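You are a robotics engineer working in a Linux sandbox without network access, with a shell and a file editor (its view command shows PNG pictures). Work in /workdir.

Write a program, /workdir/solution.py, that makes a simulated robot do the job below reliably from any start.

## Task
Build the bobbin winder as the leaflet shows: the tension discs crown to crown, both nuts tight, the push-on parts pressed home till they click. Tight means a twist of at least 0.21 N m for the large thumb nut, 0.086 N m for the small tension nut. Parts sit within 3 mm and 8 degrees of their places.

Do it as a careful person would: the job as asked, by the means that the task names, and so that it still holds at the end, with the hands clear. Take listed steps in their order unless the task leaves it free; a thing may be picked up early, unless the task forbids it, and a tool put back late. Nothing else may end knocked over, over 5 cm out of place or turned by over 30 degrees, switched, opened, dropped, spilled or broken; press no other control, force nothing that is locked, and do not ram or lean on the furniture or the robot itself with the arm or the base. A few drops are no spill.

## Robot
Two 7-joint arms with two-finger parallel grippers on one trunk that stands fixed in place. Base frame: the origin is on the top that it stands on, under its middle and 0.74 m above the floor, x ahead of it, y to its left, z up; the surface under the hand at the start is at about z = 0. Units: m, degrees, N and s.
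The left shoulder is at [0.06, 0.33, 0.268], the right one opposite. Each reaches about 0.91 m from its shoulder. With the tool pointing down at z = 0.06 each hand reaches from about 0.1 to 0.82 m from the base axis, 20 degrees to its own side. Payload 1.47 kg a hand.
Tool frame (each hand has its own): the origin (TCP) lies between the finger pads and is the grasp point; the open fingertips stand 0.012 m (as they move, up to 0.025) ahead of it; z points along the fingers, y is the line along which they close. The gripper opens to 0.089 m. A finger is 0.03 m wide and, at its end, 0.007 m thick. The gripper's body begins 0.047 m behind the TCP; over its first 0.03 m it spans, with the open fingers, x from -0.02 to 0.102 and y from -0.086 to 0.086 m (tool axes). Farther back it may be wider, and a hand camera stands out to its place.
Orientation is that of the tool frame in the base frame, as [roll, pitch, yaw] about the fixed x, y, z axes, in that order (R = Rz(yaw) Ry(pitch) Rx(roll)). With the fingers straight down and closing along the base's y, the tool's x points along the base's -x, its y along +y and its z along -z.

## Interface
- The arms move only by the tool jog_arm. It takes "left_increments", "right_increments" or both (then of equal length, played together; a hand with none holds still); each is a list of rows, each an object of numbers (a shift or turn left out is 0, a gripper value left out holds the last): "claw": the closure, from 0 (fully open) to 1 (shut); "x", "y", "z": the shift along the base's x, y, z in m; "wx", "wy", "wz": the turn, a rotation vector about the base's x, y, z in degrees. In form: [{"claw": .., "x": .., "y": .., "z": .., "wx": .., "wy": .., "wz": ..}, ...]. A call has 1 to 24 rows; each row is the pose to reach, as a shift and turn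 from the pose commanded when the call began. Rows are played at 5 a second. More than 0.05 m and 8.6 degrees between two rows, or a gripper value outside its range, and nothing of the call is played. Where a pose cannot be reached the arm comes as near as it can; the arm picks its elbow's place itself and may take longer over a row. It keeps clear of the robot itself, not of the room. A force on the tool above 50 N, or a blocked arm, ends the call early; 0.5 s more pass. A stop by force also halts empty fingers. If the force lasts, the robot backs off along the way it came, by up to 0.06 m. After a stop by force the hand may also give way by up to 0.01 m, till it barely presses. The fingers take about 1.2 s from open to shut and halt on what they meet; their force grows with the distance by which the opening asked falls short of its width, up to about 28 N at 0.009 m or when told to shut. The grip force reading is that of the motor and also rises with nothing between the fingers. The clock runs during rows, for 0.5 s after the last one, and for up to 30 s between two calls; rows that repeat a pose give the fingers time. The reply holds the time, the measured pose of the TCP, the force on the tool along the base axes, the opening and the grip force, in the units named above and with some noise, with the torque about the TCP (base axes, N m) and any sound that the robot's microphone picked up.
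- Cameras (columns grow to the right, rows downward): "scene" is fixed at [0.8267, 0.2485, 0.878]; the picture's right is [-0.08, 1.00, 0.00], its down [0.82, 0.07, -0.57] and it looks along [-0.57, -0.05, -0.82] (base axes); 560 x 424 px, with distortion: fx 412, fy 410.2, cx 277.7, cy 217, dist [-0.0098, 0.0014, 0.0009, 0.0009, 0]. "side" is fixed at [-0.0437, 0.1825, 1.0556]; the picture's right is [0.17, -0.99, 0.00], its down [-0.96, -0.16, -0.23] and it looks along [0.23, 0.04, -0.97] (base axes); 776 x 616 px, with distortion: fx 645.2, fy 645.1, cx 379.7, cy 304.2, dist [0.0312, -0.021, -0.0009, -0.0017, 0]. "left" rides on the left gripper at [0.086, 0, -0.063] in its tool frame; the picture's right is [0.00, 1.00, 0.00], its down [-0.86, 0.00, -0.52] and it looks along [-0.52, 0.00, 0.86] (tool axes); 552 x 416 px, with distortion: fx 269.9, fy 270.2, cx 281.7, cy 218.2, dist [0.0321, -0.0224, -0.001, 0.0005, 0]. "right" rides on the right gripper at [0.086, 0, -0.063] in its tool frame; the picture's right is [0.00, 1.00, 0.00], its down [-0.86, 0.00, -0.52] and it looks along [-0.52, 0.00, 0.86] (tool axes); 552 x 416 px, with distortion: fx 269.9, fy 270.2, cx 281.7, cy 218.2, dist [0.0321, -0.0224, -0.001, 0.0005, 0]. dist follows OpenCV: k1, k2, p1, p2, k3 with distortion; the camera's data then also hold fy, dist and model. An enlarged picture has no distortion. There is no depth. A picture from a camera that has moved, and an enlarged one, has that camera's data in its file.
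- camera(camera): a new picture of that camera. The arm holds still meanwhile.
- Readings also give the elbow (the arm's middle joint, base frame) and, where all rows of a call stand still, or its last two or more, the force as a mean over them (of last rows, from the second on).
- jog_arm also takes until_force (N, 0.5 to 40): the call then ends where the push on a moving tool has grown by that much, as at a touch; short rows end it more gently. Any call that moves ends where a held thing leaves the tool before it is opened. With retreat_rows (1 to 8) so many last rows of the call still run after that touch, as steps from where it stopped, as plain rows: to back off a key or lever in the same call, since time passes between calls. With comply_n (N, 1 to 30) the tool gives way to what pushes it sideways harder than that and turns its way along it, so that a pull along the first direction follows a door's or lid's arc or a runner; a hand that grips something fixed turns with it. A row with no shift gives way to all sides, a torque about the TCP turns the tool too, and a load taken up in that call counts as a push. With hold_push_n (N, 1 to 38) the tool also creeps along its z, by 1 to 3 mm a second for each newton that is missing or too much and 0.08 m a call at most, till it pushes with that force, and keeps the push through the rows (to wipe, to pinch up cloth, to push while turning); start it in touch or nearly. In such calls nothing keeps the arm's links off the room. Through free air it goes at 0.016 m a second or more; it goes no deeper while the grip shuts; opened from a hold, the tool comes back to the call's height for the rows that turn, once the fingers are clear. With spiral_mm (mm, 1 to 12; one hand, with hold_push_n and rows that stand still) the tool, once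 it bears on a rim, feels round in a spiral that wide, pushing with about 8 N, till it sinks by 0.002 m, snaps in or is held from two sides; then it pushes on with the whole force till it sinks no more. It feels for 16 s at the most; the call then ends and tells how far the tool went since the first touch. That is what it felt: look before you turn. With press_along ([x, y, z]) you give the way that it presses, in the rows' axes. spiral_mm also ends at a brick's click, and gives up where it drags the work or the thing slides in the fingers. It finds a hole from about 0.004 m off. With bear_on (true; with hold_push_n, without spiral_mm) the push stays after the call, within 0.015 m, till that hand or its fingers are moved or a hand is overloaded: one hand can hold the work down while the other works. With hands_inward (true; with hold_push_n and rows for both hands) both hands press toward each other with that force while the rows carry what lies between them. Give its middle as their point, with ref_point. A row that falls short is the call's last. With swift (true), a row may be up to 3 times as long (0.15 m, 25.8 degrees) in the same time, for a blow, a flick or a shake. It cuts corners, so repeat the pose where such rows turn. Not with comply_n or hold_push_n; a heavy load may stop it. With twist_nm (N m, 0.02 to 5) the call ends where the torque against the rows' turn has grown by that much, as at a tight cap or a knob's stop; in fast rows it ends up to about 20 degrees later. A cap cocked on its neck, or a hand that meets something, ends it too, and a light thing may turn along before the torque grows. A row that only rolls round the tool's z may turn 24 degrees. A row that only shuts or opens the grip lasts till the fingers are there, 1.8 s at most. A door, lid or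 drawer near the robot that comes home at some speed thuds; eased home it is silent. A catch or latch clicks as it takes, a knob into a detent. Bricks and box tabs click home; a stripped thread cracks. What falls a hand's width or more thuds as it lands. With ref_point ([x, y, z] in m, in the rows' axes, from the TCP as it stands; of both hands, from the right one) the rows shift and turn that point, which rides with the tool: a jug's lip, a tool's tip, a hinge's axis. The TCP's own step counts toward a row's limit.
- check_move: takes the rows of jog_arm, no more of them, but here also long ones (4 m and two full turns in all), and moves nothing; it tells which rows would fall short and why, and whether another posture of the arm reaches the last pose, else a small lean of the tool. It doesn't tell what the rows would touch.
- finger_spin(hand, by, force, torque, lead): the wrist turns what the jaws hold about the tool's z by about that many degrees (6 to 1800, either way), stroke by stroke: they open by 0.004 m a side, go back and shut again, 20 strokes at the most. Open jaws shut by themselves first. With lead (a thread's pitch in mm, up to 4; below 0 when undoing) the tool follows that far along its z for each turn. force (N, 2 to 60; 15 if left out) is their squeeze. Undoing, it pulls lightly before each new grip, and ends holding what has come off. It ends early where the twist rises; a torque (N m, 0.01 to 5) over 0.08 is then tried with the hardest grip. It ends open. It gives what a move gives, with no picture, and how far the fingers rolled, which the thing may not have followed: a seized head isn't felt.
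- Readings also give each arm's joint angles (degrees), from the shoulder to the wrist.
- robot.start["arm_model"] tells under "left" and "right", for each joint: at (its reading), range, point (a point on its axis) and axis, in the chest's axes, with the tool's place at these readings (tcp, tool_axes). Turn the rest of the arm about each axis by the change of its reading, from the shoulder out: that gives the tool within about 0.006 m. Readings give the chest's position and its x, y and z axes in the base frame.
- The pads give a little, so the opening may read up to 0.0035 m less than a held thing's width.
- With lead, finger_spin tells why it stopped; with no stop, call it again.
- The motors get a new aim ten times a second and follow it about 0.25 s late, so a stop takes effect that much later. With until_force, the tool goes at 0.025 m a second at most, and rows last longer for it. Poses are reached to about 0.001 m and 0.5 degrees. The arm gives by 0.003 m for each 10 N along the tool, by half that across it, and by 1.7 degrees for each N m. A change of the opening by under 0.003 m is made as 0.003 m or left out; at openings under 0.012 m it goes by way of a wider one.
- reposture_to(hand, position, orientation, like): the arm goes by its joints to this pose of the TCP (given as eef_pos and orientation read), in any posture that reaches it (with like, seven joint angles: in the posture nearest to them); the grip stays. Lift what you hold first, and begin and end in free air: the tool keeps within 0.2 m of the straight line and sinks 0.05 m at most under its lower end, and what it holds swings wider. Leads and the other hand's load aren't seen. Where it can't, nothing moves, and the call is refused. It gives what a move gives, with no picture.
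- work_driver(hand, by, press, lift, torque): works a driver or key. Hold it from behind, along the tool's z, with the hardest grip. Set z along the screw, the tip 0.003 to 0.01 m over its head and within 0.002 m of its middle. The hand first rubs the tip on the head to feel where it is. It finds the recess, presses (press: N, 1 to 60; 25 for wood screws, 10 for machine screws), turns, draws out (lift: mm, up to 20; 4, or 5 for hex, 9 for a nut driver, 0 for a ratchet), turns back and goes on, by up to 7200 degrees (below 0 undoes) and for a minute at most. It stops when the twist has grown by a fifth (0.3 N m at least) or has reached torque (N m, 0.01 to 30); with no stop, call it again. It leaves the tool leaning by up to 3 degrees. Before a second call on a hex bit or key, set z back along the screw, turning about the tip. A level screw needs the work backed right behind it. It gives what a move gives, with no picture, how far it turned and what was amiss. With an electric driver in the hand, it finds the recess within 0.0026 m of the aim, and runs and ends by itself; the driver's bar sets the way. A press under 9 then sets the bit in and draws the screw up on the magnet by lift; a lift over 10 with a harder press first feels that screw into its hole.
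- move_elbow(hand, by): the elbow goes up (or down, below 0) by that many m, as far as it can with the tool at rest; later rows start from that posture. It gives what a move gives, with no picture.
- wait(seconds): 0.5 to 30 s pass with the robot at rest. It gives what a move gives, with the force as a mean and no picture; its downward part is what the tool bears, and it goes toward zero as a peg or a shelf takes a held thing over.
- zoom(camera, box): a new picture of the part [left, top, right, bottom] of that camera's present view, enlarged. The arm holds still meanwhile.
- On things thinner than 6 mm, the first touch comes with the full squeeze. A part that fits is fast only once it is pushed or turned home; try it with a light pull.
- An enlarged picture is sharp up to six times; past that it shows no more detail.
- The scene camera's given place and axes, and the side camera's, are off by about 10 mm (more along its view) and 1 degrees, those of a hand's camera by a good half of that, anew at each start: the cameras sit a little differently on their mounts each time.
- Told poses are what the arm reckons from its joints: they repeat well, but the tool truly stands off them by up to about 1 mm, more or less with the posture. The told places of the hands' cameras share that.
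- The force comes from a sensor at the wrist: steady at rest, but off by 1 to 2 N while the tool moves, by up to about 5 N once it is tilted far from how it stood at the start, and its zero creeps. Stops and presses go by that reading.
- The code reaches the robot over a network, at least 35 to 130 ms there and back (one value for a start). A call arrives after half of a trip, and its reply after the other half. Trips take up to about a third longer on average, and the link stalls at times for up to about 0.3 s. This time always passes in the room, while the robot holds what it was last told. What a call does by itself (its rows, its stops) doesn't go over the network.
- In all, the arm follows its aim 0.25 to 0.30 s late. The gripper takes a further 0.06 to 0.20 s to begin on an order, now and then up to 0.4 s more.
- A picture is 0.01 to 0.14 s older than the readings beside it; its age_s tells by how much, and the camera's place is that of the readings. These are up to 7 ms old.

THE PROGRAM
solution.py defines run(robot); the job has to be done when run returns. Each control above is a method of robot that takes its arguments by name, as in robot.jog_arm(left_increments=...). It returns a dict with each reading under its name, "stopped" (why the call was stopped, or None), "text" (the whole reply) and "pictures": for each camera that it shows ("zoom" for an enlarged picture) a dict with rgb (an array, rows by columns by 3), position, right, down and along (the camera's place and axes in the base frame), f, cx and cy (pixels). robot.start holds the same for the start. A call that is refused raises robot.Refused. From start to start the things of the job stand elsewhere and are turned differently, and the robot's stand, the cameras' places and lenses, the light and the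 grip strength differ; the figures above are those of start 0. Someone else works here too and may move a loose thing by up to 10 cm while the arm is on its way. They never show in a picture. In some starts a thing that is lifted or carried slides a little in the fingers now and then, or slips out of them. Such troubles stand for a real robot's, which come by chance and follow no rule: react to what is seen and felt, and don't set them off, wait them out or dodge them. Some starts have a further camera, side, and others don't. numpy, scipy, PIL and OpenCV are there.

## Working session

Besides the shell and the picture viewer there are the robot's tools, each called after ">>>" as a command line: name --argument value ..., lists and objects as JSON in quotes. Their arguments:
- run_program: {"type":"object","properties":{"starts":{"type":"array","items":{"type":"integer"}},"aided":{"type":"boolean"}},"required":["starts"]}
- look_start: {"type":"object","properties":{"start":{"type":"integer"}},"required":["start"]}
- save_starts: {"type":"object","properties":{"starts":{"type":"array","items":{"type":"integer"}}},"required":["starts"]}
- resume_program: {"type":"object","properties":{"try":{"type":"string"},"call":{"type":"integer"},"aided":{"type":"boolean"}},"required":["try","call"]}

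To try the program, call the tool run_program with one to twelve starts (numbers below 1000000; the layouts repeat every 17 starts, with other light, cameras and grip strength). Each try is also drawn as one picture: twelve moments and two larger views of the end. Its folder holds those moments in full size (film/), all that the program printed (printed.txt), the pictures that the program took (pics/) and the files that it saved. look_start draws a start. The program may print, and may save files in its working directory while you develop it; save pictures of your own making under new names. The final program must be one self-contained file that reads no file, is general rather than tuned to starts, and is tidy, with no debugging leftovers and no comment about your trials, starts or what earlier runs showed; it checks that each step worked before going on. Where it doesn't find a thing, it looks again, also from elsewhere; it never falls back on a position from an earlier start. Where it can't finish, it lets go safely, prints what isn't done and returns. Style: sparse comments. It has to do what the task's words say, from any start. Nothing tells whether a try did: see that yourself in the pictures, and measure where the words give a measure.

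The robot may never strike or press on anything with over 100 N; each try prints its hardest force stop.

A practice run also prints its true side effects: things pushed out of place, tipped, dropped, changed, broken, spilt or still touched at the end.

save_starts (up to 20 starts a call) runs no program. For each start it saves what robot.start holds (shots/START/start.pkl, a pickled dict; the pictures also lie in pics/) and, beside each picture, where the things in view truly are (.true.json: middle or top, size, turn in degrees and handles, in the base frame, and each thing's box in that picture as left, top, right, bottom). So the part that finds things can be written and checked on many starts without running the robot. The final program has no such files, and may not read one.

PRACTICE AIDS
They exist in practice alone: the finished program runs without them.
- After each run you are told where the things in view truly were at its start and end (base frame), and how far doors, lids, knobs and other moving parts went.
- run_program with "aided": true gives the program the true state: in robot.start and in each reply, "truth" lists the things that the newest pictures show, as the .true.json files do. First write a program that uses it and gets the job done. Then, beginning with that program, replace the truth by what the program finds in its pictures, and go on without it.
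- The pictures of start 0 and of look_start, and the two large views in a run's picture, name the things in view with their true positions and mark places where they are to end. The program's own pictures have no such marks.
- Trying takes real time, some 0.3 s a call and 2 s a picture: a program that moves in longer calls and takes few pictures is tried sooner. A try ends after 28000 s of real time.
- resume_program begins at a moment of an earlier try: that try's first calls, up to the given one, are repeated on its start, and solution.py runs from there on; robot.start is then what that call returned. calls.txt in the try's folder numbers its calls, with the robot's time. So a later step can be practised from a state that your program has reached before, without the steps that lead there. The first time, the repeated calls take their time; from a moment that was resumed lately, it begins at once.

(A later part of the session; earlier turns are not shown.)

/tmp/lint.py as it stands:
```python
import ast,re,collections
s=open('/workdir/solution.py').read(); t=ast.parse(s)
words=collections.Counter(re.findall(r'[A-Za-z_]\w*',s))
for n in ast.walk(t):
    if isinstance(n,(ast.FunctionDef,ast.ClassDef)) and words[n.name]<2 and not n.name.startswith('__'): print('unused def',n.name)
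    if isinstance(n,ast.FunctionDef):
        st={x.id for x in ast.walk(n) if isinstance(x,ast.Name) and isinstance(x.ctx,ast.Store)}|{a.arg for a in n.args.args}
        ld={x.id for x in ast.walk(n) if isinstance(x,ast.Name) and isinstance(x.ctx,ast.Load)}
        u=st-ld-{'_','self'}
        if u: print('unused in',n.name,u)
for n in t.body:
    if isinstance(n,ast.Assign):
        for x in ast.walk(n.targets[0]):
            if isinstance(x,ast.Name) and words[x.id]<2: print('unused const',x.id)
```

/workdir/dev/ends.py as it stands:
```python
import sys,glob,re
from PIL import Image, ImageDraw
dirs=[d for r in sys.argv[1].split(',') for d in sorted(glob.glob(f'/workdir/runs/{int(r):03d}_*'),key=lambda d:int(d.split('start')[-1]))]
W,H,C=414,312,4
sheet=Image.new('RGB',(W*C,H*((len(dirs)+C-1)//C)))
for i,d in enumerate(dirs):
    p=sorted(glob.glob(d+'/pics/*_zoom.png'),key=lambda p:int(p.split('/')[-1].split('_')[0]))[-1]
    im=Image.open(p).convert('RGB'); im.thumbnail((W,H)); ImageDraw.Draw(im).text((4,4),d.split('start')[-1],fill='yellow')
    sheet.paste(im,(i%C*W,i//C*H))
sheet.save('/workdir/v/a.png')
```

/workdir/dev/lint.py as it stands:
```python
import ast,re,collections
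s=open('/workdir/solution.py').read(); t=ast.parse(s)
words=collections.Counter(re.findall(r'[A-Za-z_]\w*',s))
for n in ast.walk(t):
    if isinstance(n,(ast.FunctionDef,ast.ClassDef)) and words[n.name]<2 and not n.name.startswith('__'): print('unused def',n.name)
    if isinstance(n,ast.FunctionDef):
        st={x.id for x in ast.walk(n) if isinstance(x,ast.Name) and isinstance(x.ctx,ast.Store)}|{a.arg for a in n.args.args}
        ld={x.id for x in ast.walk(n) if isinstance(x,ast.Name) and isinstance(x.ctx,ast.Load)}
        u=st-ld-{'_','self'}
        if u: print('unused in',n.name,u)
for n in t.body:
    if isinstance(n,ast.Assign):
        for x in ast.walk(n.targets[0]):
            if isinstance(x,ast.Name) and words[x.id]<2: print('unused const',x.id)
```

>>> run_program --starts '[124,125,126,127,128,129,130,131,133,134,135,136]'

```text
start 124: the program ran to its end; ended at 2198 s after 1117 calls; force stops 0; side effects: none; picture: runs/064_start124/film.png
truly, at the start (base frame, m): axle bush middle [0.309, 0.042, 0.012], turned 23.0 degrees; drive wheel middle [0.6, 0.196, 0.013], turned 27.0 degrees; flat washer middle [0.099, -0.014, 0.021], turned -135.0 degrees; bobbin spindle middle [0.442, 0.272, 0.018], turned 64.0 degrees; steel bobbin middle [0.351, 0.018, 0.006], turned 87.0 degrees; tension disc middle [0.06, -0.053, 0.022], turned -135.0 degrees; tension disc middle [0.021, -0.092, 0.022], turned -135.0 degrees; tension spring middle [0.116, -0.1, 0.019], turned -142.0 degrees; felt pad middle [0.138, -0.053, 0.022], turned -135.0 degrees; mint thread spool middle [0.153, -0.204, 0.028], turned 37.0 degrees; large thumb nut middle [0.143, 0.116, 0.008], turned -144.0 degrees; crank knob middle [0.192, 0.329, 0.01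], turned 162.0 degrees; rubber tyre middle [0.06, -0.131, 0.024], turned -135.0 degrees; small tension nut middle [0.354, 0.302, 0.006], turned 72.0 degrees; guide post middle [-0.047, -0.106, 0.007], turned -49.0 degrees; spool pin middle [0.177, -0.092, 0.047], turned -135.0 degrees
truly, at the end (base frame, m): axle bush middle [0.307, 0.145, 0.03], turned 27.0 degrees; drive wheel middle [0.307, 0.145, 0.032], turned -135.0 degrees; flat washer middle [0.308, 0.145, 0.043], turned -123.0 degrees; bobbin spindle middle [0.259, 0.096, 0.034], turned 56.0 degrees; steel bobbin middle [0.259, 0.096, 0.044], turned 64.0 degrees; tension disc middle [0.199, 0.081, 0.026], turned -137.0 degrees; tension disc middle [0.198, 0.082, 0.03], turned -66.0 degrees; tension spring middle [0.199, 0.082, 0.039], turned -143.0 degrees; felt pad middle [0.192, 0.012, 0.022], turned -124.0 degrees; mint thread spool middle [0.192, 0.013, 0.052], turned 77.0 degrees; large thumb nut middle [0.308, 0.145, 0.052], turned -164.0 degrees; crank knob middle [0.277, 0.115, 0.044], turned 32.0 degrees; rubber tyre middle [0.259, 0.096, 0.022], turned -67.0 degrees; small tension nut middle [0.199, 0.081, 0.052], turned 99.0 degrees; guide post middle [0.246, 0.034, 0.025], turned 110.0 degrees; spool pin middle [0.192, 0.012, 0.047], turned -80.0 degrees
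Mishap: the fingers missed the guide post.
Mishap: the guide post is not where it was.
Mishap: the guide post is not where it was.
Mishap: the guide post is not where it was.
Mishap: the guide post is not where it was.
Mishap: the guide post is not where it was.
Mishap: the guide post is not where it was.
Mishap: the guide post is not where it was.
Mishap: the guide post is not where it was.
The bobbin winder is built: tyre clicked, large nut tight at 0.43 N m, knob clicked, small nut tight at 0.22 N m, guide post clicked, spool pin clicked, stopper clicked

start 125: the program ran to its end; ended at 1304 s after 829 calls; force stops 0; side effects: none; picture: runs/064_start125/film.png
truly, at the start (base frame, m): axle bush middle [0.399, 0.599, 0.012], turned -72.0 degrees; drive wheel middle [0.414, 0.415, 0.013], turned 57.0 degrees; flat washer middle [0.28, 0.01, 0.021], turned -90.0 degrees; bobbin spindle middle [0.45, 0.198, 0.018], turned -92.0 degrees; steel bobbin middle [0.227, 0.256, 0.006], turned 124.0 degrees; tension disc middle [0.28, -0.045, 0.022], turned -90.0 degrees; tension disc middle [0.28, -0.1, 0.022], turned -90.0 degrees; tension spring middle [0.341, -0.062, 0.019], turned -98.0 degrees; felt pad middle [0.335, 0.01, 0.022], turned -90.0 degrees; mint thread spool middle [0.131, 0.095, 0.028], turned 139.0 degrees; large thumb nut middle [0.198, 0.176, 0.008], turned -39.0 degrees; crank knob middle [0.263, 0.375, 0.01], turned -100.0 degrees; rubber tyre middle [0.335, -0.1, 0.024], turned -90.0 degrees; small tension nut middle [0.255, 0.488, 0.006], turned -124.0 degrees; guide post middle [0.213, 0.12, 0.007], turned 79.0 degrees; spool pin middle [0.39, 0.01, 0.047], turned -90.0 degrees
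truly, at the end (base frame, m): axle bush middle [0.315, 0.27, 0.03], turned -84.0 degrees; drive wheel middle [0.315, 0.27, 0.032], turned -90.0 degrees; flat washer middle [0.315, 0.27, 0.043], turned -77.0 degrees; bobbin spindle middle [0.315, 0.201, 0.034], turned -96.0 degrees; steel bobbin middle [0.315, 0.201, 0.044], turned 118.0 degrees; tension disc middle [0.283, 0.148, 0.026], turned -88.0 degrees; tension disc middle [0.283, 0.148, 0.03], turned -97.0 degrees; tension spring middle [0.283, 0.147, 0.039], turned -49.0 degrees; felt pad middle [0.327, 0.095, 0.022], turned -93.0 degrees; mint thread spool middle [0.327, 0.095, 0.052], turned 143.0 degrees; large thumb nut middle [0.315, 0.27, 0.052], turned -28.0 degrees; crank knob middle [0.314, 0.227, 0.044], turned -90.0 degrees; rubber tyre middle [0.315, 0.201, 0.022], turned -31.0 degrees; small tension nut middle [0.283, 0.148, 0.052], turned -17.0 degrees; guide post middle [0.35, 0.148, 0.025], turned -12.0 degrees; spool pin middle [0.327, 0.095, 0.047], turned -64.0 degrees
The bobbin winder is built: tyre clicked, large nut tight at 0.38 N m, knob clicked, small nut tight at 0.19 N m, guide post clicked, spool pin clicked, stopper clicked

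start 126: the program ran to its end; ended at 1262 s after 816 calls; force stops 0; side effects: none; picture: runs/064_start126/film.png
truly, at the start (base frame, m): axle bush middle [0.403, 0.252, 0.012], turned -151.0 degrees; drive wheel middle [0.463, 0.122, 0.013], turned -131.0 degrees; flat washer middle [0.099, -0.014, 0.021], turned -135.0 degrees; bobbin spindle middle [0.529, 0.236, 0.018], turned -18.0 degrees; steel bobbin middle [0.253, 0.343, 0.006], turned 60.0 degrees; tension disc middle [0.06, -0.053, 0.022], turned -135.0 degrees; tension disc middle [0.021, -0.092, 0.022], turned -135.0 degrees; tension spring middle [0.104, -0.115, 0.019], turned -135.0 degrees; felt pad middle [0.138, -0.053, 0.022], turned -135.0 degrees; mint thread spool middle [0.36, 0.02, 0.028], turned -54.0 degrees; large thumb nut middle [0.173, 0.192, 0.008], turned -120.0 degrees; crank knob middle [0.32, 0.408, 0.01], turned -179.0 degrees; rubber tyre middle [0.06, -0.131, 0.024], turned -135.0 degrees; small tension nut middle [0.249, 0.28, 0.006], turned 141.0 degrees; guide post middle [0.017, 0.124, 0.007], turned -21.0 degrees; spool pin middle [0.177, -0.092, 0.047], turned -135.0 degrees
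truly, at the end (base frame, m): axle bush middle [0.307, 0.145, 0.03], turned 170.0 degrees; drive wheel middle [0.307, 0.145, 0.032], turned -135.0 degrees; flat washer middle [0.308, 0.145, 0.043], turned -129.0 degrees; bobbin spindle middle [0.259, 0.096, 0.034], turned -25.0 degrees; steel bobbin middle [0.258, 0.096, 0.044], turned -15.0 degrees; tension disc middle [0.199, 0.081, 0.026], turned -130.0 degrees; tension disc middle [0.199, 0.081, 0.03], turned -140.0 degrees; tension spring middle [0.199, 0.081, 0.039], turned -148.0 degrees; felt pad middle [0.193, 0.013, 0.022], turned -150.0 degrees; mint thread spool middle [0.193, 0.013, 0.052], turned -46.0 degrees; large thumb nut middle [0.308, 0.145, 0.052], turned -138.0 degrees; crank knob middle [0.277, 0.115, 0.044], turned 46.0 degrees; rubber tyre middle [0.259, 0.096, 0.022], turned -121.0 degrees; small tension nut middle [0.199, 0.081, 0.052], turned -55.0 degrees; guide post middle [0.246, 0.034, 0.025], turned 135.0 degrees; spool pin middle [0.193, 0.013, 0.047], turned -113.0 degrees
Mishap: the fingers missed the bobbin.
Mishap: the arm met something.
The bobbin winder is built: tyre clicked, large nut tight at 0.40 N m, knob clicked, small nut tight at 0.17 N m, guide post clicked, spool pin clicked, stopper clicked

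start 127: the program ran to its end; ended at 1239 s after 840 calls; force stops 0; side effects: none; picture: runs/064_start127/film.png
truly, at the start (base frame, m): axle bush middle [0.162, 0.15, 0.012], turned -30.0 degrees; drive wheel middle [0.662, 0.242, 0.013], turned -125.0 degrees; flat washer middle [0.156, 0.049, 0.018], turned -134.0 degrees; bobbin spindle middle [0.31, 0.501, 0.018], turned -151.0 degrees; steel bobbin middle [0.479, 0.18, 0.006], turned 170.0 degrees; tension disc middle [0.131, 0.018, 0.022], turned -135.0 degrees; tension disc middle [0.092, -0.021, 0.022], turned -135.0 degrees; tension spring middle [0.15, -0.02, 0.019], turned -130.0 degrees; felt pad middle [0.209, 0.018, 0.022], turned -135.0 degrees; mint thread spool middle [0.374, 0.003, 0.028], turned -133.0 degrees; large thumb nut middle [0.55, 0.335, 0.008], turned 55.0 degrees; crank knob middle [0.481, 0.364, 0.01], turned 17.0 degrees; rubber tyre middle [0.131, -0.06, 0.024], turned -135.0 degrees; small tension nut middle [0.519, 0.218, 0.006], turned -43.0 degrees; guide post middle [0.316, 0.021, 0.007], turned -90.0 degrees; spool pin middle [0.247, -0.021, 0.047], turned -135.0 degrees
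truly, at the end (base frame, m): axle bush middle [0.378, 0.216, 0.03], turned -23.0 degrees; drive wheel middle [0.378, 0.216, 0.032], turned -134.0 degrees; flat washer middle [0.378, 0.215, 0.043], turned -71.0 degrees; bobbin spindle middle [0.329, 0.167, 0.034], turned -153.0 degrees; steel bobbin middle [0.329, 0.167, 0.044], turned 155.0 degrees; tension disc middle [0.27, 0.152, 0.026], turned -77.0 degrees; tension disc middle [0.269, 0.152, 0.03], turned -127.0 degrees; tension spring middle [0.27, 0.151, 0.039], turned -75.0 degrees; felt pad middle [0.263, 0.083, 0.022], turned -119.0 degrees; mint thread spool middle [0.263, 0.084, 0.052], turned -161.0 degrees; large thumb nut middle [0.378, 0.216, 0.052], turned 21.0 degrees; crank knob middle [0.348, 0.185, 0.044], turned 43.0 degrees; rubber tyre middle [0.329, 0.167, 0.022], turned -51.0 degrees; small tension nut middle [0.269, 0.152, 0.052], turned 122.0 degrees; guide post middle [0.317, 0.105, 0.025], turned -8.0 degrees; spool pin middle [0.263, 0.083, 0.047], turned -140.0 degrees
The bobbin winder is built: tyre clicked, large nut tight at 0.39 N m, knob clicked, small nut tight at 0.13 N m, guide post clicked, spool pin clicked, stopper clicked

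start 128: the program ran to its end; ended at 1290 s after 829 calls; force stops 0; side effects: none; picture: runs/064_start128/film.png
truly, at the start (base frame, m): axle bush middle [0.499, 0.138, 0.012], turned 92.0 degrees; drive wheel middle [0.534, 0.547, 0.013], turned -149.0 degrees; flat washer middle [0.17, 0.057, 0.021], turned -135.0 degrees; bobbin spindle middle [0.297, 0.318, 0.018], turned 26.0 degrees; steel bobbin middle [0.486, 0.095, 0.006], turned -131.0 degrees; tension disc middle [0.131, 0.018, 0.022], turned -135.0 degrees; tension disc middle [0.092, -0.021, 0.022], turned -135.0 degrees; tension spring middle [0.175, -0.032, 0.019], turned -121.0 degrees; felt pad middle [0.209, 0.018, 0.022], turned -135.0 degrees; mint thread spool middle [0.104, -0.134, 0.028], turned -97.0 degrees; large thumb nut middle [0.309, 0.455, 0.008], turned 19.0 degrees; crank knob middle [0.195, 0.224, 0.01], turned 122.0 degrees; rubber tyre middle [0.131, -0.06, 0.024], turned -135.0 degrees; small tension nut middle [0.484, 0.289, 0.006], turned -86.0 degrees; guide post middle [0.333, 0.047, 0.007], turned 174.0 degrees; spool pin middle [0.247, -0.021, 0.047], turned -135.0 degrees
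truly, at the end (base frame, m): axle bush middle [0.378, 0.216, 0.03], turned 80.0 degrees; drive wheel middle [0.378, 0.216, 0.032], turned -135.0 degrees; flat washer middle [0.379, 0.216, 0.043], turned -122.0 degrees; bobbin spindle middle [0.329, 0.166, 0.034], turned -19.0 degrees; steel bobbin middle [0.33, 0.166, 0.044], turned -99.0 degrees; tension disc middle [0.269, 0.152, 0.026], turned -118.0 degrees; tension disc middle [0.269, 0.152, 0.03], turned -138.0 degrees; tension spring middle [0.269, 0.153, 0.039], turned 32.0 degrees; felt pad middle [0.263, 0.083, 0.022], turned -127.0 degrees; mint thread spool middle [0.263, 0.083, 0.052], turned -87.0 degrees; large thumb nut middle [0.378, 0.216, 0.052], turned 8.0 degrees; crank knob middle [0.348, 0.186, 0.044], turned -136.0 degrees; rubber tyre middle [0.329, 0.166, 0.022], turned -46.0 degrees; small tension nut middle [0.269, 0.152, 0.052], turned 173.0 degrees; guide post middle [0.317, 0.105, 0.025], turned -26.0 degrees; spool pin middle [0.263, 0.083, 0.047], turned -143.0 degrees
The bobbin winder is built: tyre clicked, large nut tight at 0.35 N m, knob clicked, small nut tight at 0.16 N m, guide post clicked, spool pin clicked, stopper clicked

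start 129: the program ran to its end; ended at 1388 s after 924 calls; force stops 0; side effects: none; picture: runs/064_start129/film.png
truly, at the start (base frame, m): axle bush middle [0.166, 0.522, 0.012], turned -34.0 degrees; drive wheel middle [0.3, 0.392, 0.013], turned 81.0 degrees; flat washer middle [0.23, 0.01, 0.021], turned -90.0 degrees; bobbin spindle middle [0.358, 0.212, 0.018], turned -67.0 degrees; steel bobbin middle [0.143, 0.248, 0.006], turned -29.0 degrees; tension disc middle [0.23, -0.045, 0.022], turned -90.0 degrees; tension disc middle [0.23, -0.1, 0.022], turned -90.0 degrees; tension spring middle [0.319, -0.037, 0.019], turned -73.0 degrees; felt pad middle [0.285, 0.01, 0.022], turned -90.0 degrees; mint thread spool middle [0.064, 0.145, 0.028], turned 70.0 degrees; large thumb nut middle [0.163, 0.451, 0.008], turned -128.0 degrees; crank knob middle [0.232, 0.512, 0.01], turned 39.0 degrees; rubber tyre middle [0.285, -0.1, 0.024], turned -90.0 degrees; small tension nut middle [0.407, 0.487, 0.006], turned 125.0 degrees; guide post middle [0.523, -0.007, 0.007], turned 158.0 degrees; spool pin middle [0.34, 0.01, 0.047], turned -90.0 degrees
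truly, at the end (base frame, m): axle bush middle [0.265, 0.27, 0.03], turned -116.0 degrees; drive wheel middle [0.265, 0.27, 0.031], turned -91.0 degrees; flat washer middle [0.265, 0.27, 0.043], turned -49.0 degrees; bobbin spindle middle [0.265, 0.201, 0.034], turned -93.0 degrees; steel bobbin middle [0.265, 0.201, 0.044], turned -50.0 degrees; tension disc middle [0.233, 0.148, 0.026], turned -99.0 degrees; tension disc middle [0.233, 0.148, 0.03], turned -100.0 degrees; tension spring middle [0.232, 0.148, 0.039], turned -32.0 degrees; felt pad middle [0.277, 0.095, 0.022], turned -69.0 degrees; mint thread spool middle [0.276, 0.095, 0.052], turned 24.0 degrees; large thumb nut middle [0.265, 0.27, 0.052], turned -178.0 degrees; crank knob middle [0.265, 0.227, 0.044], turned -48.0 degrees; rubber tyre middle [0.265, 0.201, 0.022], turned -52.0 degrees; small tension nut middle [0.233, 0.148, 0.052], turned 12.0 degrees; guide post middle [0.3, 0.148, 0.025], turned 38.0 degrees; spool pin middle [0.277, 0.095, 0.047], turned -105.0 degrees
Mishap: the fingers missed the spindle.
The bobbin winder is built: tyre clicked, large nut tight at 0.39 N m, knob clicked, small nut tight at 0.14 N m, guide post clicked, spool pin clicked, stopper clicked

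start 130: the program ran to its end; ended at 1287 s after 852 calls; force stops 0; side effects: none; picture: runs/064_start130/film.png
truly, at the start (base frame, m): axle bush middle [0.308, 0.417, 0.012], turned 93.0 degrees; drive wheel middle [0.386, 0.307, 0.013], turned -142.0 degrees; flat washer middle [0.23, 0.01, 0.021], turned -90.0 degrees; bobbin spindle middle [0.395, 0.116, 0.018], turned 39.0 degrees; steel bobbin middle [0.348, 0.421, 0.006], turned -44.0 degrees; tension disc middle [0.23, -0.045, 0.022], turned -90.0 degrees; tension disc middle [0.23, -0.1, 0.022], turned -90.0 degrees; tension spring middle [0.273, -0.044, 0.019], turned -92.0 degrees; felt pad middle [0.285, 0.01, 0.022], turned -90.0 degrees; mint thread spool middle [0.138, -0.133, 0.028], turned 146.0 degrees; large thumb nut middle [0.175, 0.515, 0.008], turned -167.0 degrees; crank knob middle [0.089, 0.21, 0.01], turned 57.0 degrees; rubber tyre middle [0.319, -0.101, 0.016], turned -91.0 degrees; small tension nut middle [0.205, 0.371, 0.006], turned 54.0 degrees; guide post middle [0.171, 0.169, 0.007], turned 56.0 degrees; spool pin middle [0.34, 0.01, 0.047], turned -90.0 degrees
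truly, at the end (base frame, m): axle bush middle [0.265, 0.27, 0.03], turned -16.0 degrees; drive wheel middle [0.266, 0.27, 0.032], turned -90.0 degrees; flat washer middle [0.265, 0.271, 0.043], turned -82.0 degrees; bobbin spindle middle [0.265, 0.201, 0.034], turned 66.0 degrees; steel bobbin middle [0.265, 0.201, 0.044], turned -49.0 degrees; tension disc middle [0.233, 0.148, 0.026], turned -56.0 degrees; tension disc middle [0.233, 0.148, 0.03], turned -41.0 degrees; tension spring middle [0.233, 0.148, 0.039], turned -123.0 degrees; felt pad middle [0.277, 0.094, 0.022], turned -75.0 degrees; mint thread spool middle [0.277, 0.095, 0.052], turned 154.0 degrees; large thumb nut middle [0.265, 0.27, 0.052], turned 31.0 degrees; crank knob middle [0.266, 0.227, 0.044], turned -88.0 degrees; rubber tyre middle [0.265, 0.201, 0.022], turned -13.0 degrees; small tension nut middle [0.233, 0.148, 0.052], turned -112.0 degrees; guide post middle [0.3, 0.148, 0.025], turned -43.0 degrees; spool pin middle [0.276, 0.095, 0.047], turned -104.0 degrees
Mishap: the fingers missed the stopper.
The bobbin winder is built: tyre clicked, large nut tight at 0.39 N m, knob clicked, small nut tight at 0.15 N m, guide post clicked, spool pin clicked, stopper clicked

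start 131: the program ran to its end; ended at 1299 s after 831 calls; force stops 0; side effects: none; picture: runs/064_start131/film.png
truly, at the start (base frame, m): axle bush middle [0.301, 0.418, 0.012], turned -139.0 degrees; drive wheel middle [0.422, 0.084, 0.013], turned -68.0 degrees; flat washer middle [0.17, 0.057, 0.021], turned -135.0 degrees; bobbin spindle middle [0.187, 0.191, 0.018], turned -11.0 degrees; steel bobbin middle [0.31, 0.249, 0.006], turned -14.0 degrees; tension disc middle [0.131, 0.018, 0.022], turned -135.0 degrees; tension disc middle [0.092, -0.021, 0.022], turned -135.0 degrees; tension spring middle [0.156, -0.023, 0.019], turned -145.0 degrees; felt pad middle [0.209, 0.018, 0.022], turned -135.0 degrees; mint thread spool middle [0.278, -0.078, 0.028], turned 154.0 degrees; large thumb nut middle [0.517, 0.303, 0.008], turned -140.0 degrees; crank knob middle [0.264, 0.273, 0.01], turned -94.0 degrees; rubber tyre middle [0.131, -0.06, 0.024], turned -135.0 degrees; small tension nut middle [0.576, 0.213, 0.006], turned 1.0 degrees; guide post middle [0.37, -0.026, 0.007], turned 120.0 degrees; spool pin middle [0.247, -0.021, 0.047], turned -135.0 degrees
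truly, at the end (base frame, m): axle bush middle [0.378, 0.216, 0.03], turned 169.0 degrees; drive wheel middle [0.378, 0.216, 0.032], turned -137.0 degrees; flat washer middle [0.378, 0.216, 0.043], turned -98.0 degrees; bobbin spindle middle [0.329, 0.167, 0.034], turned -25.0 degrees; steel bobbin middle [0.329, 0.167, 0.044], turned -31.0 degrees; tension disc middle [0.269, 0.152, 0.026], turned -112.0 degrees; tension disc middle [0.269, 0.152, 0.03], turned 180.0 degrees; tension spring middle [0.269, 0.151, 0.039], turned -111.0 degrees; felt pad middle [0.264, 0.083, 0.022], turned -120.0 degrees; mint thread spool middle [0.264, 0.084, 0.052], turned 172.0 degrees; large thumb nut middle [0.378, 0.216, 0.052], turned -126.0 degrees; crank knob middle [0.347, 0.187, 0.044], turned 48.0 degrees; rubber tyre middle [0.329, 0.167, 0.022], turned -120.0 degrees; small tension nut middle [0.269, 0.152, 0.052], turned -144.0 degrees; guide post middle [0.317, 0.105, 0.025], turned 14.0 degrees; spool pin middle [0.263, 0.083, 0.047], turned -136.0 degrees
The bobbin winder is built: tyre clicked, large nut tight at 0.35 N m, knob clicked, small nut tight at 0.16 N m, guide post clicked, spool pin clicked, stopper clicked

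start 133: the program ran to its end; ended at 1253 s after 812 calls; force stops 0; side effects: none; picture: runs/064_start133/film.png
truly, at the start (base frame, m): axle bush middle [0.542, 0.489, 0.012], turned 58.0 degrees; drive wheel middle [0.722, 0.265, 0.013], turned -159.0 degrees; flat washer middle [0.17, 0.057, 0.021], turned -135.0 degrees; bobbin spindle middle [0.582, 0.349, 0.018], turned -119.0 degrees; steel bobbin middle [0.439, 0.305, 0.006], turned 84.0 degrees; tension disc middle [0.131, 0.018, 0.022], turned -135.0 degrees; tension disc middle [0.092, -0.021, 0.022], turned -135.0 degrees; tension spring middle [0.162, -0.008, 0.019], turned -130.0 degrees; felt pad middle [0.209, 0.018, 0.022], turned -135.0 degrees; mint thread spool middle [0.143, -0.194, 0.028], turned 89.0 degrees; large thumb nut middle [0.241, 0.218, 0.008], turned 16.0 degrees; crank knob middle [0.536, 0.278, 0.01], turned -76.0 degrees; rubber tyre middle [0.131, -0.06, 0.024], turned -135.0 degrees; small tension nut middle [0.329, 0.451, 0.006], turned 25.0 degrees; guide post middle [0.323, 0.025, 0.007], turned -134.0 degrees; spool pin middle [0.247, -0.021, 0.047], turned -135.0 degrees
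truly, at the end (base frame, m): axle bush middle [0.378, 0.216, 0.03], turned -13.0 degrees; drive wheel middle [0.378, 0.216, 0.032], turned -134.0 degrees; flat washer middle [0.379, 0.216, 0.043], turned -96.0 degrees; bobbin spindle middle [0.329, 0.166, 0.034], turned -113.0 degrees; steel bobbin middle [0.329, 0.166, 0.044], turned 78.0 degrees; tension disc middle [0.27, 0.152, 0.026], turned -67.0 degrees; tension disc middle [0.269, 0.152, 0.03], turned -133.0 degrees; tension spring middle [0.269, 0.152, 0.039], turned -74.0 degrees; felt pad middle [0.263, 0.083, 0.022], turned -135.0 degrees; mint thread spool middle [0.262, 0.084, 0.052], turned 85.0 degrees; large thumb nut middle [0.378, 0.216, 0.052], turned 11.0 degrees; crank knob middle [0.348, 0.185, 0.044], turned -130.0 degrees; rubber tyre middle [0.329, 0.166, 0.022], turned -52.0 degrees; small tension nut middle [0.269, 0.152, 0.052], turned 161.0 degrees; guide post middle [0.317, 0.105, 0.025], turned -165.0 degrees; spool pin middle [0.263, 0.083, 0.047], turned -120.0 degrees
The bobbin winder is built: tyre clicked, large nut tight at 0.31 N m, knob clicked, small nut tight at 0.13 N m, guide post clicked, spool pin clicked, stopper clicked

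start 134: the program ran to its end; ended at 1252 s after 831 calls; force stops 0; side effects: none; picture: runs/064_start134/film.png
truly, at the start (base frame, m): axle bush middle [0.477, 0.108, 0.012], turned -117.0 degrees; drive wheel middle [0.552, 0.252, 0.013], turned -154.0 degrees; flat washer middle [0.169, 0.056, 0.021], turned -138.0 degrees; bobbin spindle middle [0.178, 0.173, 0.018], turned -25.0 degrees; steel bobbin middle [0.327, 0.32, 0.006], turned 128.0 degrees; tension disc middle [0.131, 0.018, 0.022], turned -135.0 degrees; tension disc middle [0.092, -0.021, 0.022], turned -135.0 degrees; tension spring middle [0.149, -0.024, 0.019], turned -142.0 degrees; felt pad middle [0.209, 0.018, 0.022], turned -135.0 degrees; mint thread spool middle [0.284, -0.133, 0.028], turned -49.0 degrees; large thumb nut middle [0.374, 0.339, 0.008], turned -50.0 degrees; crank knob middle [0.221, 0.307, 0.01], turned -102.0 degrees; rubber tyre middle [0.131, -0.06, 0.024], turned -135.0 degrees; small tension nut middle [0.597, 0.415, 0.006], turned -4.0 degrees; guide post middle [0.45, 0.132, 0.007], turned -125.0 degrees; spool pin middle [0.247, -0.021, 0.047], turned -135.0 degrees
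truly, at the end (base frame, m): axle bush middle [0.378, 0.216, 0.03], turned -129.0 degrees; drive wheel middle [0.378, 0.216, 0.032], turned -135.0 degrees; flat washer middle [0.379, 0.215, 0.043], turned -117.0 degrees; bobbin spindle middle [0.329, 0.167, 0.034], turned -35.0 degrees; steel bobbin middle [0.329, 0.167, 0.044], turned 118.0 degrees; tension disc middle [0.269, 0.152, 0.026], turned -74.0 degrees; tension disc middle [0.269, 0.152, 0.03], turned -136.0 degrees; tension spring middle [0.27, 0.152, 0.039], turned -91.0 degrees; felt pad middle [0.263, 0.083, 0.022], turned -116.0 degrees; mint thread spool middle [0.263, 0.084, 0.052], turned 6.0 degrees; large thumb nut middle [0.378, 0.216, 0.052], turned -63.0 degrees; crank knob middle [0.348, 0.186, 0.044], turned 44.0 degrees; rubber tyre middle [0.329, 0.167, 0.022], turned -116.0 degrees; small tension nut middle [0.269, 0.152, 0.052], turned 61.0 degrees; guide post middle [0.317, 0.105, 0.025], turned 13.0 degrees; spool pin middle [0.263, 0.083, 0.047], turned -140.0 degrees
Mishap: the spool is not where it was.
The bobbin winder is built: tyre clicked, large nut tight at 0.36 N m, knob clicked, small nut tight at 0.11 N m, guide post clicked, spool pin clicked, stopper clicked

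start 135: the program ran to its end; ended at 1235 s after 824 calls; force stops 2, the hardest at 54 N; side effects: none; picture: runs/064_start135/film.png
truly, at the start (base frame, m): axle bush middle [0.485, 0.296, 0.012], turned 95.0 degrees; drive wheel middle [0.555, 0.202, 0.013], turned -128.0 degrees; flat washer middle [0.17, 0.057, 0.021], turned -135.0 degrees; bobbin spindle middle [0.46, 0.344, 0.018], turned 123.0 degrees; steel bobbin middle [0.545, 0.338, 0.006], turned -126.0 degrees; tension disc middle [0.131, 0.018, 0.022], turned -135.0 degrees; tension disc middle [0.092, -0.021, 0.022], turned -135.0 degrees; tension spring middle [0.163, -0.033, 0.019], turned -129.0 degrees; felt pad middle [0.209, 0.018, 0.022], turned -135.0 degrees; mint thread spool middle [0.454, 0.065, 0.028], turned -2.0 degrees; large thumb nut middle [0.681, 0.33, 0.008], turned 74.0 degrees; crank knob middle [0.258, 0.284, 0.01], turned 97.0 degrees; rubber tyre middle [0.131, -0.06, 0.024], turned -135.0 degrees; small tension nut middle [0.311, 0.307, 0.006], turned 153.0 degrees; guide post middle [0.373, 0.098, 0.007], turned 17.0 degrees; spool pin middle [0.247, -0.021, 0.047], turned -135.0 degrees
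truly, at the end (base frame, m): axle bush middle [0.379, 0.216, 0.03], turned 58.0 degrees; drive wheel middle [0.378, 0.216, 0.031], turned -137.0 degrees; flat washer middle [0.379, 0.216, 0.043], turned -44.0 degrees; bobbin spindle middle [0.33, 0.166, 0.034], turned 77.0 degrees; steel bobbin middle [0.33, 0.167, 0.044], turned -131.0 degrees; tension disc middle [0.27, 0.152, 0.026], turned -115.0 degrees; tension disc middle [0.27, 0.152, 0.03], turned -138.0 degrees; tension spring middle [0.269, 0.151, 0.039], turned -78.0 degrees; felt pad middle [0.263, 0.083, 0.022], turned -132.0 degrees; mint thread spool middle [0.263, 0.083, 0.052], turned 4.0 degrees; large thumb nut middle [0.378, 0.216, 0.052], turned 111.0 degrees; crank knob middle [0.347, 0.187, 0.044], turned 43.0 degrees; rubber tyre middle [0.33, 0.166, 0.022], turned -47.0 degrees; small tension nut middle [0.269, 0.152, 0.052], turned -32.0 degrees; guide post middle [0.317, 0.105, 0.025], turned -51.0 degrees; spool pin middle [0.263, 0.083, 0.047], turned -118.0 degrees
Mishap: the fingers missed the guide post.
Mishap: the fingers missed the guide post.
The bobbin winder is built: tyre clicked, large nut tight at 0.34 N m, knob clicked, small nut tight at 0.16 N m, guide post clicked, spool pin clicked, stopper clicked

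start 136: the program ran to its end; ended at 1376 s after 847 calls; force stops 0; side effects: none; picture: runs/064_start136/film.png
truly, at the start (base frame, m): axle bush middle [0.32, 0.433, 0.012], turned 97.0 degrees; drive wheel middle [0.618, 0.34, 0.013], turned 71.0 degrees; flat washer middle [0.17, 0.057, 0.021], turned -135.0 degrees; bobbin spindle middle [0.436, 0.312, 0.018], turned 147.0 degrees; steel bobbin middle [0.408, 0.418, 0.006], turned -159.0 degrees; tension disc middle [0.131, 0.018, 0.022], turned -135.0 degrees; tension disc middle [0.092, -0.021, 0.022], turned -135.0 degrees; tension spring middle [0.19, -0.014, 0.018], turned -65.0 degrees; felt pad middle [0.209, 0.018, 0.022], turned -135.0 degrees; mint thread spool middle [0.039, -0.155, 0.028], turned 16.0 degrees; large thumb nut middle [0.251, 0.348, 0.008], turned -65.0 degrees; crank knob middle [0.495, 0.156, 0.01], turned -21.0 degrees; rubber tyre middle [0.131, -0.06, 0.024], turned -135.0 degrees; small tension nut middle [0.507, 0.491, 0.006], turned 167.0 degrees; guide post middle [0.308, 0.027, 0.007], turned -25.0 degrees; spool pin middle [0.247, -0.021, 0.047], turned -135.0 degrees
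truly, at the end (base frame, m): axle bush middle [0.378, 0.215, 0.03], turned 18.0 degrees; drive wheel middle [0.378, 0.215, 0.031], turned -134.0 degrees; flat washer middle [0.379, 0.216, 0.043], turned -90.0 degrees; bobbin spindle middle [0.329, 0.166, 0.034], turned 97.0 degrees; steel bobbin middle [0.329, 0.166, 0.044], turned -164.0 degrees; tension disc middle [0.269, 0.152, 0.026], turned -105.0 degrees; tension disc middle [0.269, 0.152, 0.03], turned -133.0 degrees; tension spring middle [0.269, 0.153, 0.039], turned -8.0 degrees; felt pad middle [0.263, 0.083, 0.022], turned -156.0 degrees; mint thread spool middle [0.262, 0.084, 0.052], turned 90.0 degrees; large thumb nut middle [0.378, 0.216, 0.052], turned -117.0 degrees; crank knob middle [0.348, 0.185, 0.044], turned -134.0 degrees; rubber tyre middle [0.329, 0.166, 0.022], turned -57.0 degrees; small tension nut middle [0.269, 0.152, 0.052], turned 46.0 degrees; guide post middle [0.317, 0.105, 0.025], turned 148.0 degrees; spool pin middle [0.263, 0.083, 0.047], turned -107.0 degrees
The bobbin winder is built: tyre clicked, large nut tight at 0.31 N m, knob clicked, small nut tight at 0.13 N m, guide post clicked, spool pin clicked, stopper clicked
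```

```bash
cd /workdir; md5sum solution.py dev/sol_063.py; python3 dev/lint.py; python3 dev/ends.py 63,64; ls; ls -d */ | head -30
```

```text
ce303bb353e315399c76af1588720e35  solution.py
ce303bb353e315399c76af1588720e35  dev/sol_063.py
unused def run
unused in blocks {'eye'}
build.sh
dev
kin0.py
lib0.py
pics
runs
sheet.py
shots
solution.py
src
src_v1
start0
v
dev/
pics/
runs/
shots/
src/
src_v1/
start0/
v/
```

```bash
cd /workdir; cat dev/ends.py; ls -la v/a.png; ls runs | tail -20; ls runs/064* | head -40
```

```text
import sys,glob,re
from PIL import Image, ImageDraw
dirs=[d for r in sys.argv[1].split(',') for d in sorted(glob.glob(f'/workdir/runs/{int(r):03d}_*'),key=lambda d:int(d.split('start')[-1]))]
W,H,C=414,312,4
sheet=Image.new('RGB',(W*C,H*((len(dirs)+C-1)//C)))
for i,d in enumerate(dirs):
    p=sorted(glob.glob(d+'/pics/*_zoom.png'),key=lambda p:int(p.split('/')[-1].split('_')[0]))[-1]
    im=Image.open(p).convert('RGB'); im.thumbnail((W,H)); ImageDraw.Draw(im).text((4,4),d.split('start')[-1],fill='yellow')
    sheet.paste(im,(i%C*W,i//C*H))
sheet.save('/workdir/v/a.png')
-rw-r--r-- 1 agent agent 2299183 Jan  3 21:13 v/a.png
061_start123
061_start140
061_start157
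062_start120
062_start140
062_start157
063_start121
063_start122
064_start124
064_start125
064_start126
064_start127
064_start128
064_start129
064_start130
064_start131
064_start133
064_start134
064_start135
064_start136
runs/064_start124:
calls.txt
film
film.png
pics
printed.txt
solution.py

runs/064_start125:
calls.txt
film
film.png
pics
printed.txt
solution.py

runs/064_start126:
calls.txt
film
film.png
pics
printed.txt
solution.py

runs/064_start127:
calls.txt
film
film.png
pics
printed.txt
solution.py

runs/064_start128:
calls.txt
film
film.png
pics
printed.txt
solution.py
```

View /workdir/v/a.png

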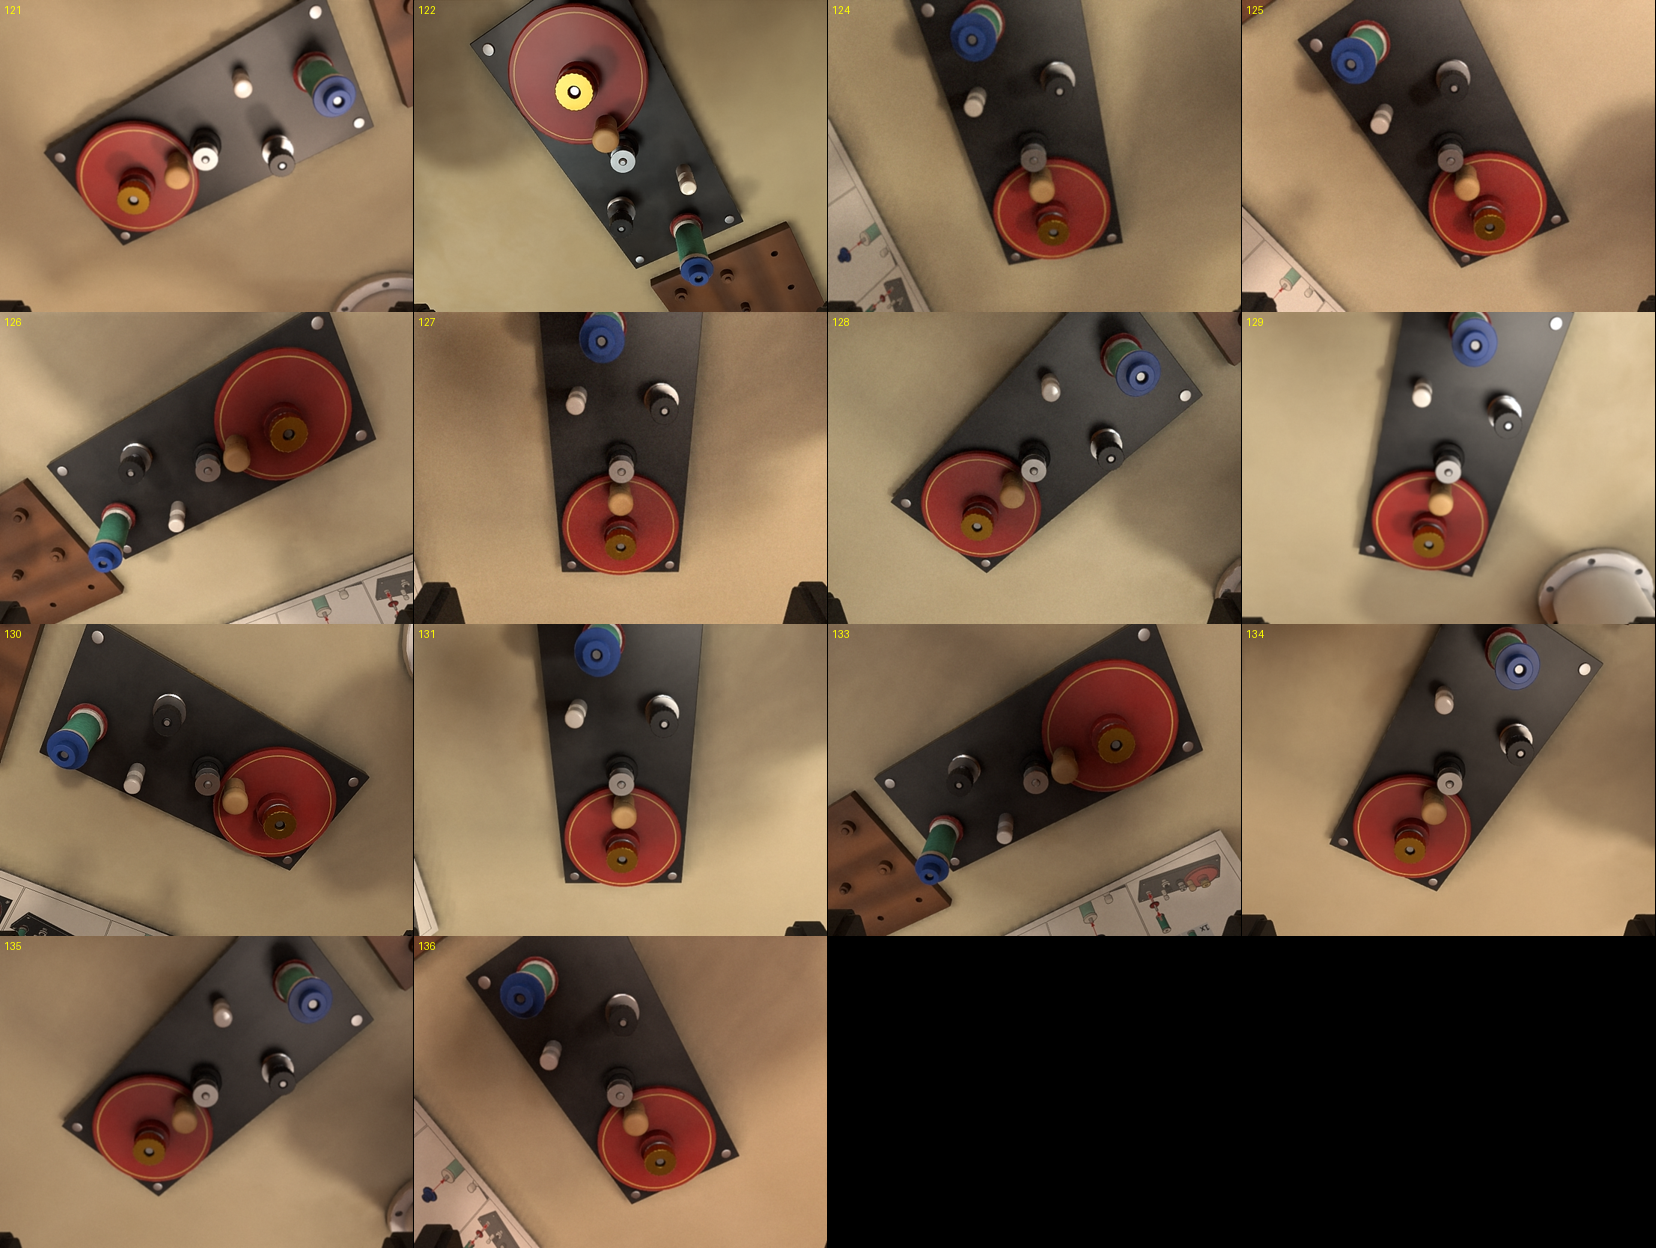

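```bash
cd /workdir; ls runs | sed 's/.*start//' | sed 's/[^0-9].*//' | sort -n | uniq | tr '\n' ' '; echo; echo ---135; cat runs/064_start135/printed.txt; echo; grep -n -i -E "stop|force" runs/064_start135/calls.txt | head -20; echo; head -5 runs/064_start135/calls.txt; wc -l runs/064_start135/calls.txt; echo ---126; cat runs/064_start126/printed.txt
```

```text
0 1 2 3 4 5 6 7 8 9 10 11 12 13 14 15 16 17 18 19 20 21 22 23 24 25 26 27 28 29 30 31 32 33 34 35 36 37 38 39 40 42 43 44 45 46 47 48 49 50 53 54 55 56 57 58 59 60 61 62 63 64 65 66 67 68 70 71 72 74 75 76 77 78 79 80 81 82 83 84 85 87 88 89 91 92 93 94 95 96 97 98 99 100 101 102 103 104 105 106 107 108 109 110 111 112 113 114 115 116 117 118 119 120 121 122 123 124 125 126 127 128 129 130 131 132 133 134 135 136 140 157 
---135
Mishap: the fingers missed the guide post.
Mishap: the fingers missed the guide post.
The bobbin winder is built: tyre clicked, large nut tight at 0.34 N m, knob clicked, small nut tight at 0.16 N m, guide post clicked, spool pin clicked, stopper clicked


1 1.0 s jog_arm
2 2.2 s jog_arm
3 2.3 s camera
4 2.3 s camera
5 2.4 s camera
824 runs/064_start135/calls.txt
---126
Mishap: the fingers missed the bobbin.
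Mishap: the arm met something.
The bobbin winder is built: tyre clicked, large nut tight at 0.40 N m, knob clicked, small nut tight at 0.17 N m, guide post clicked, spool pin clicked, stopper clicked
```

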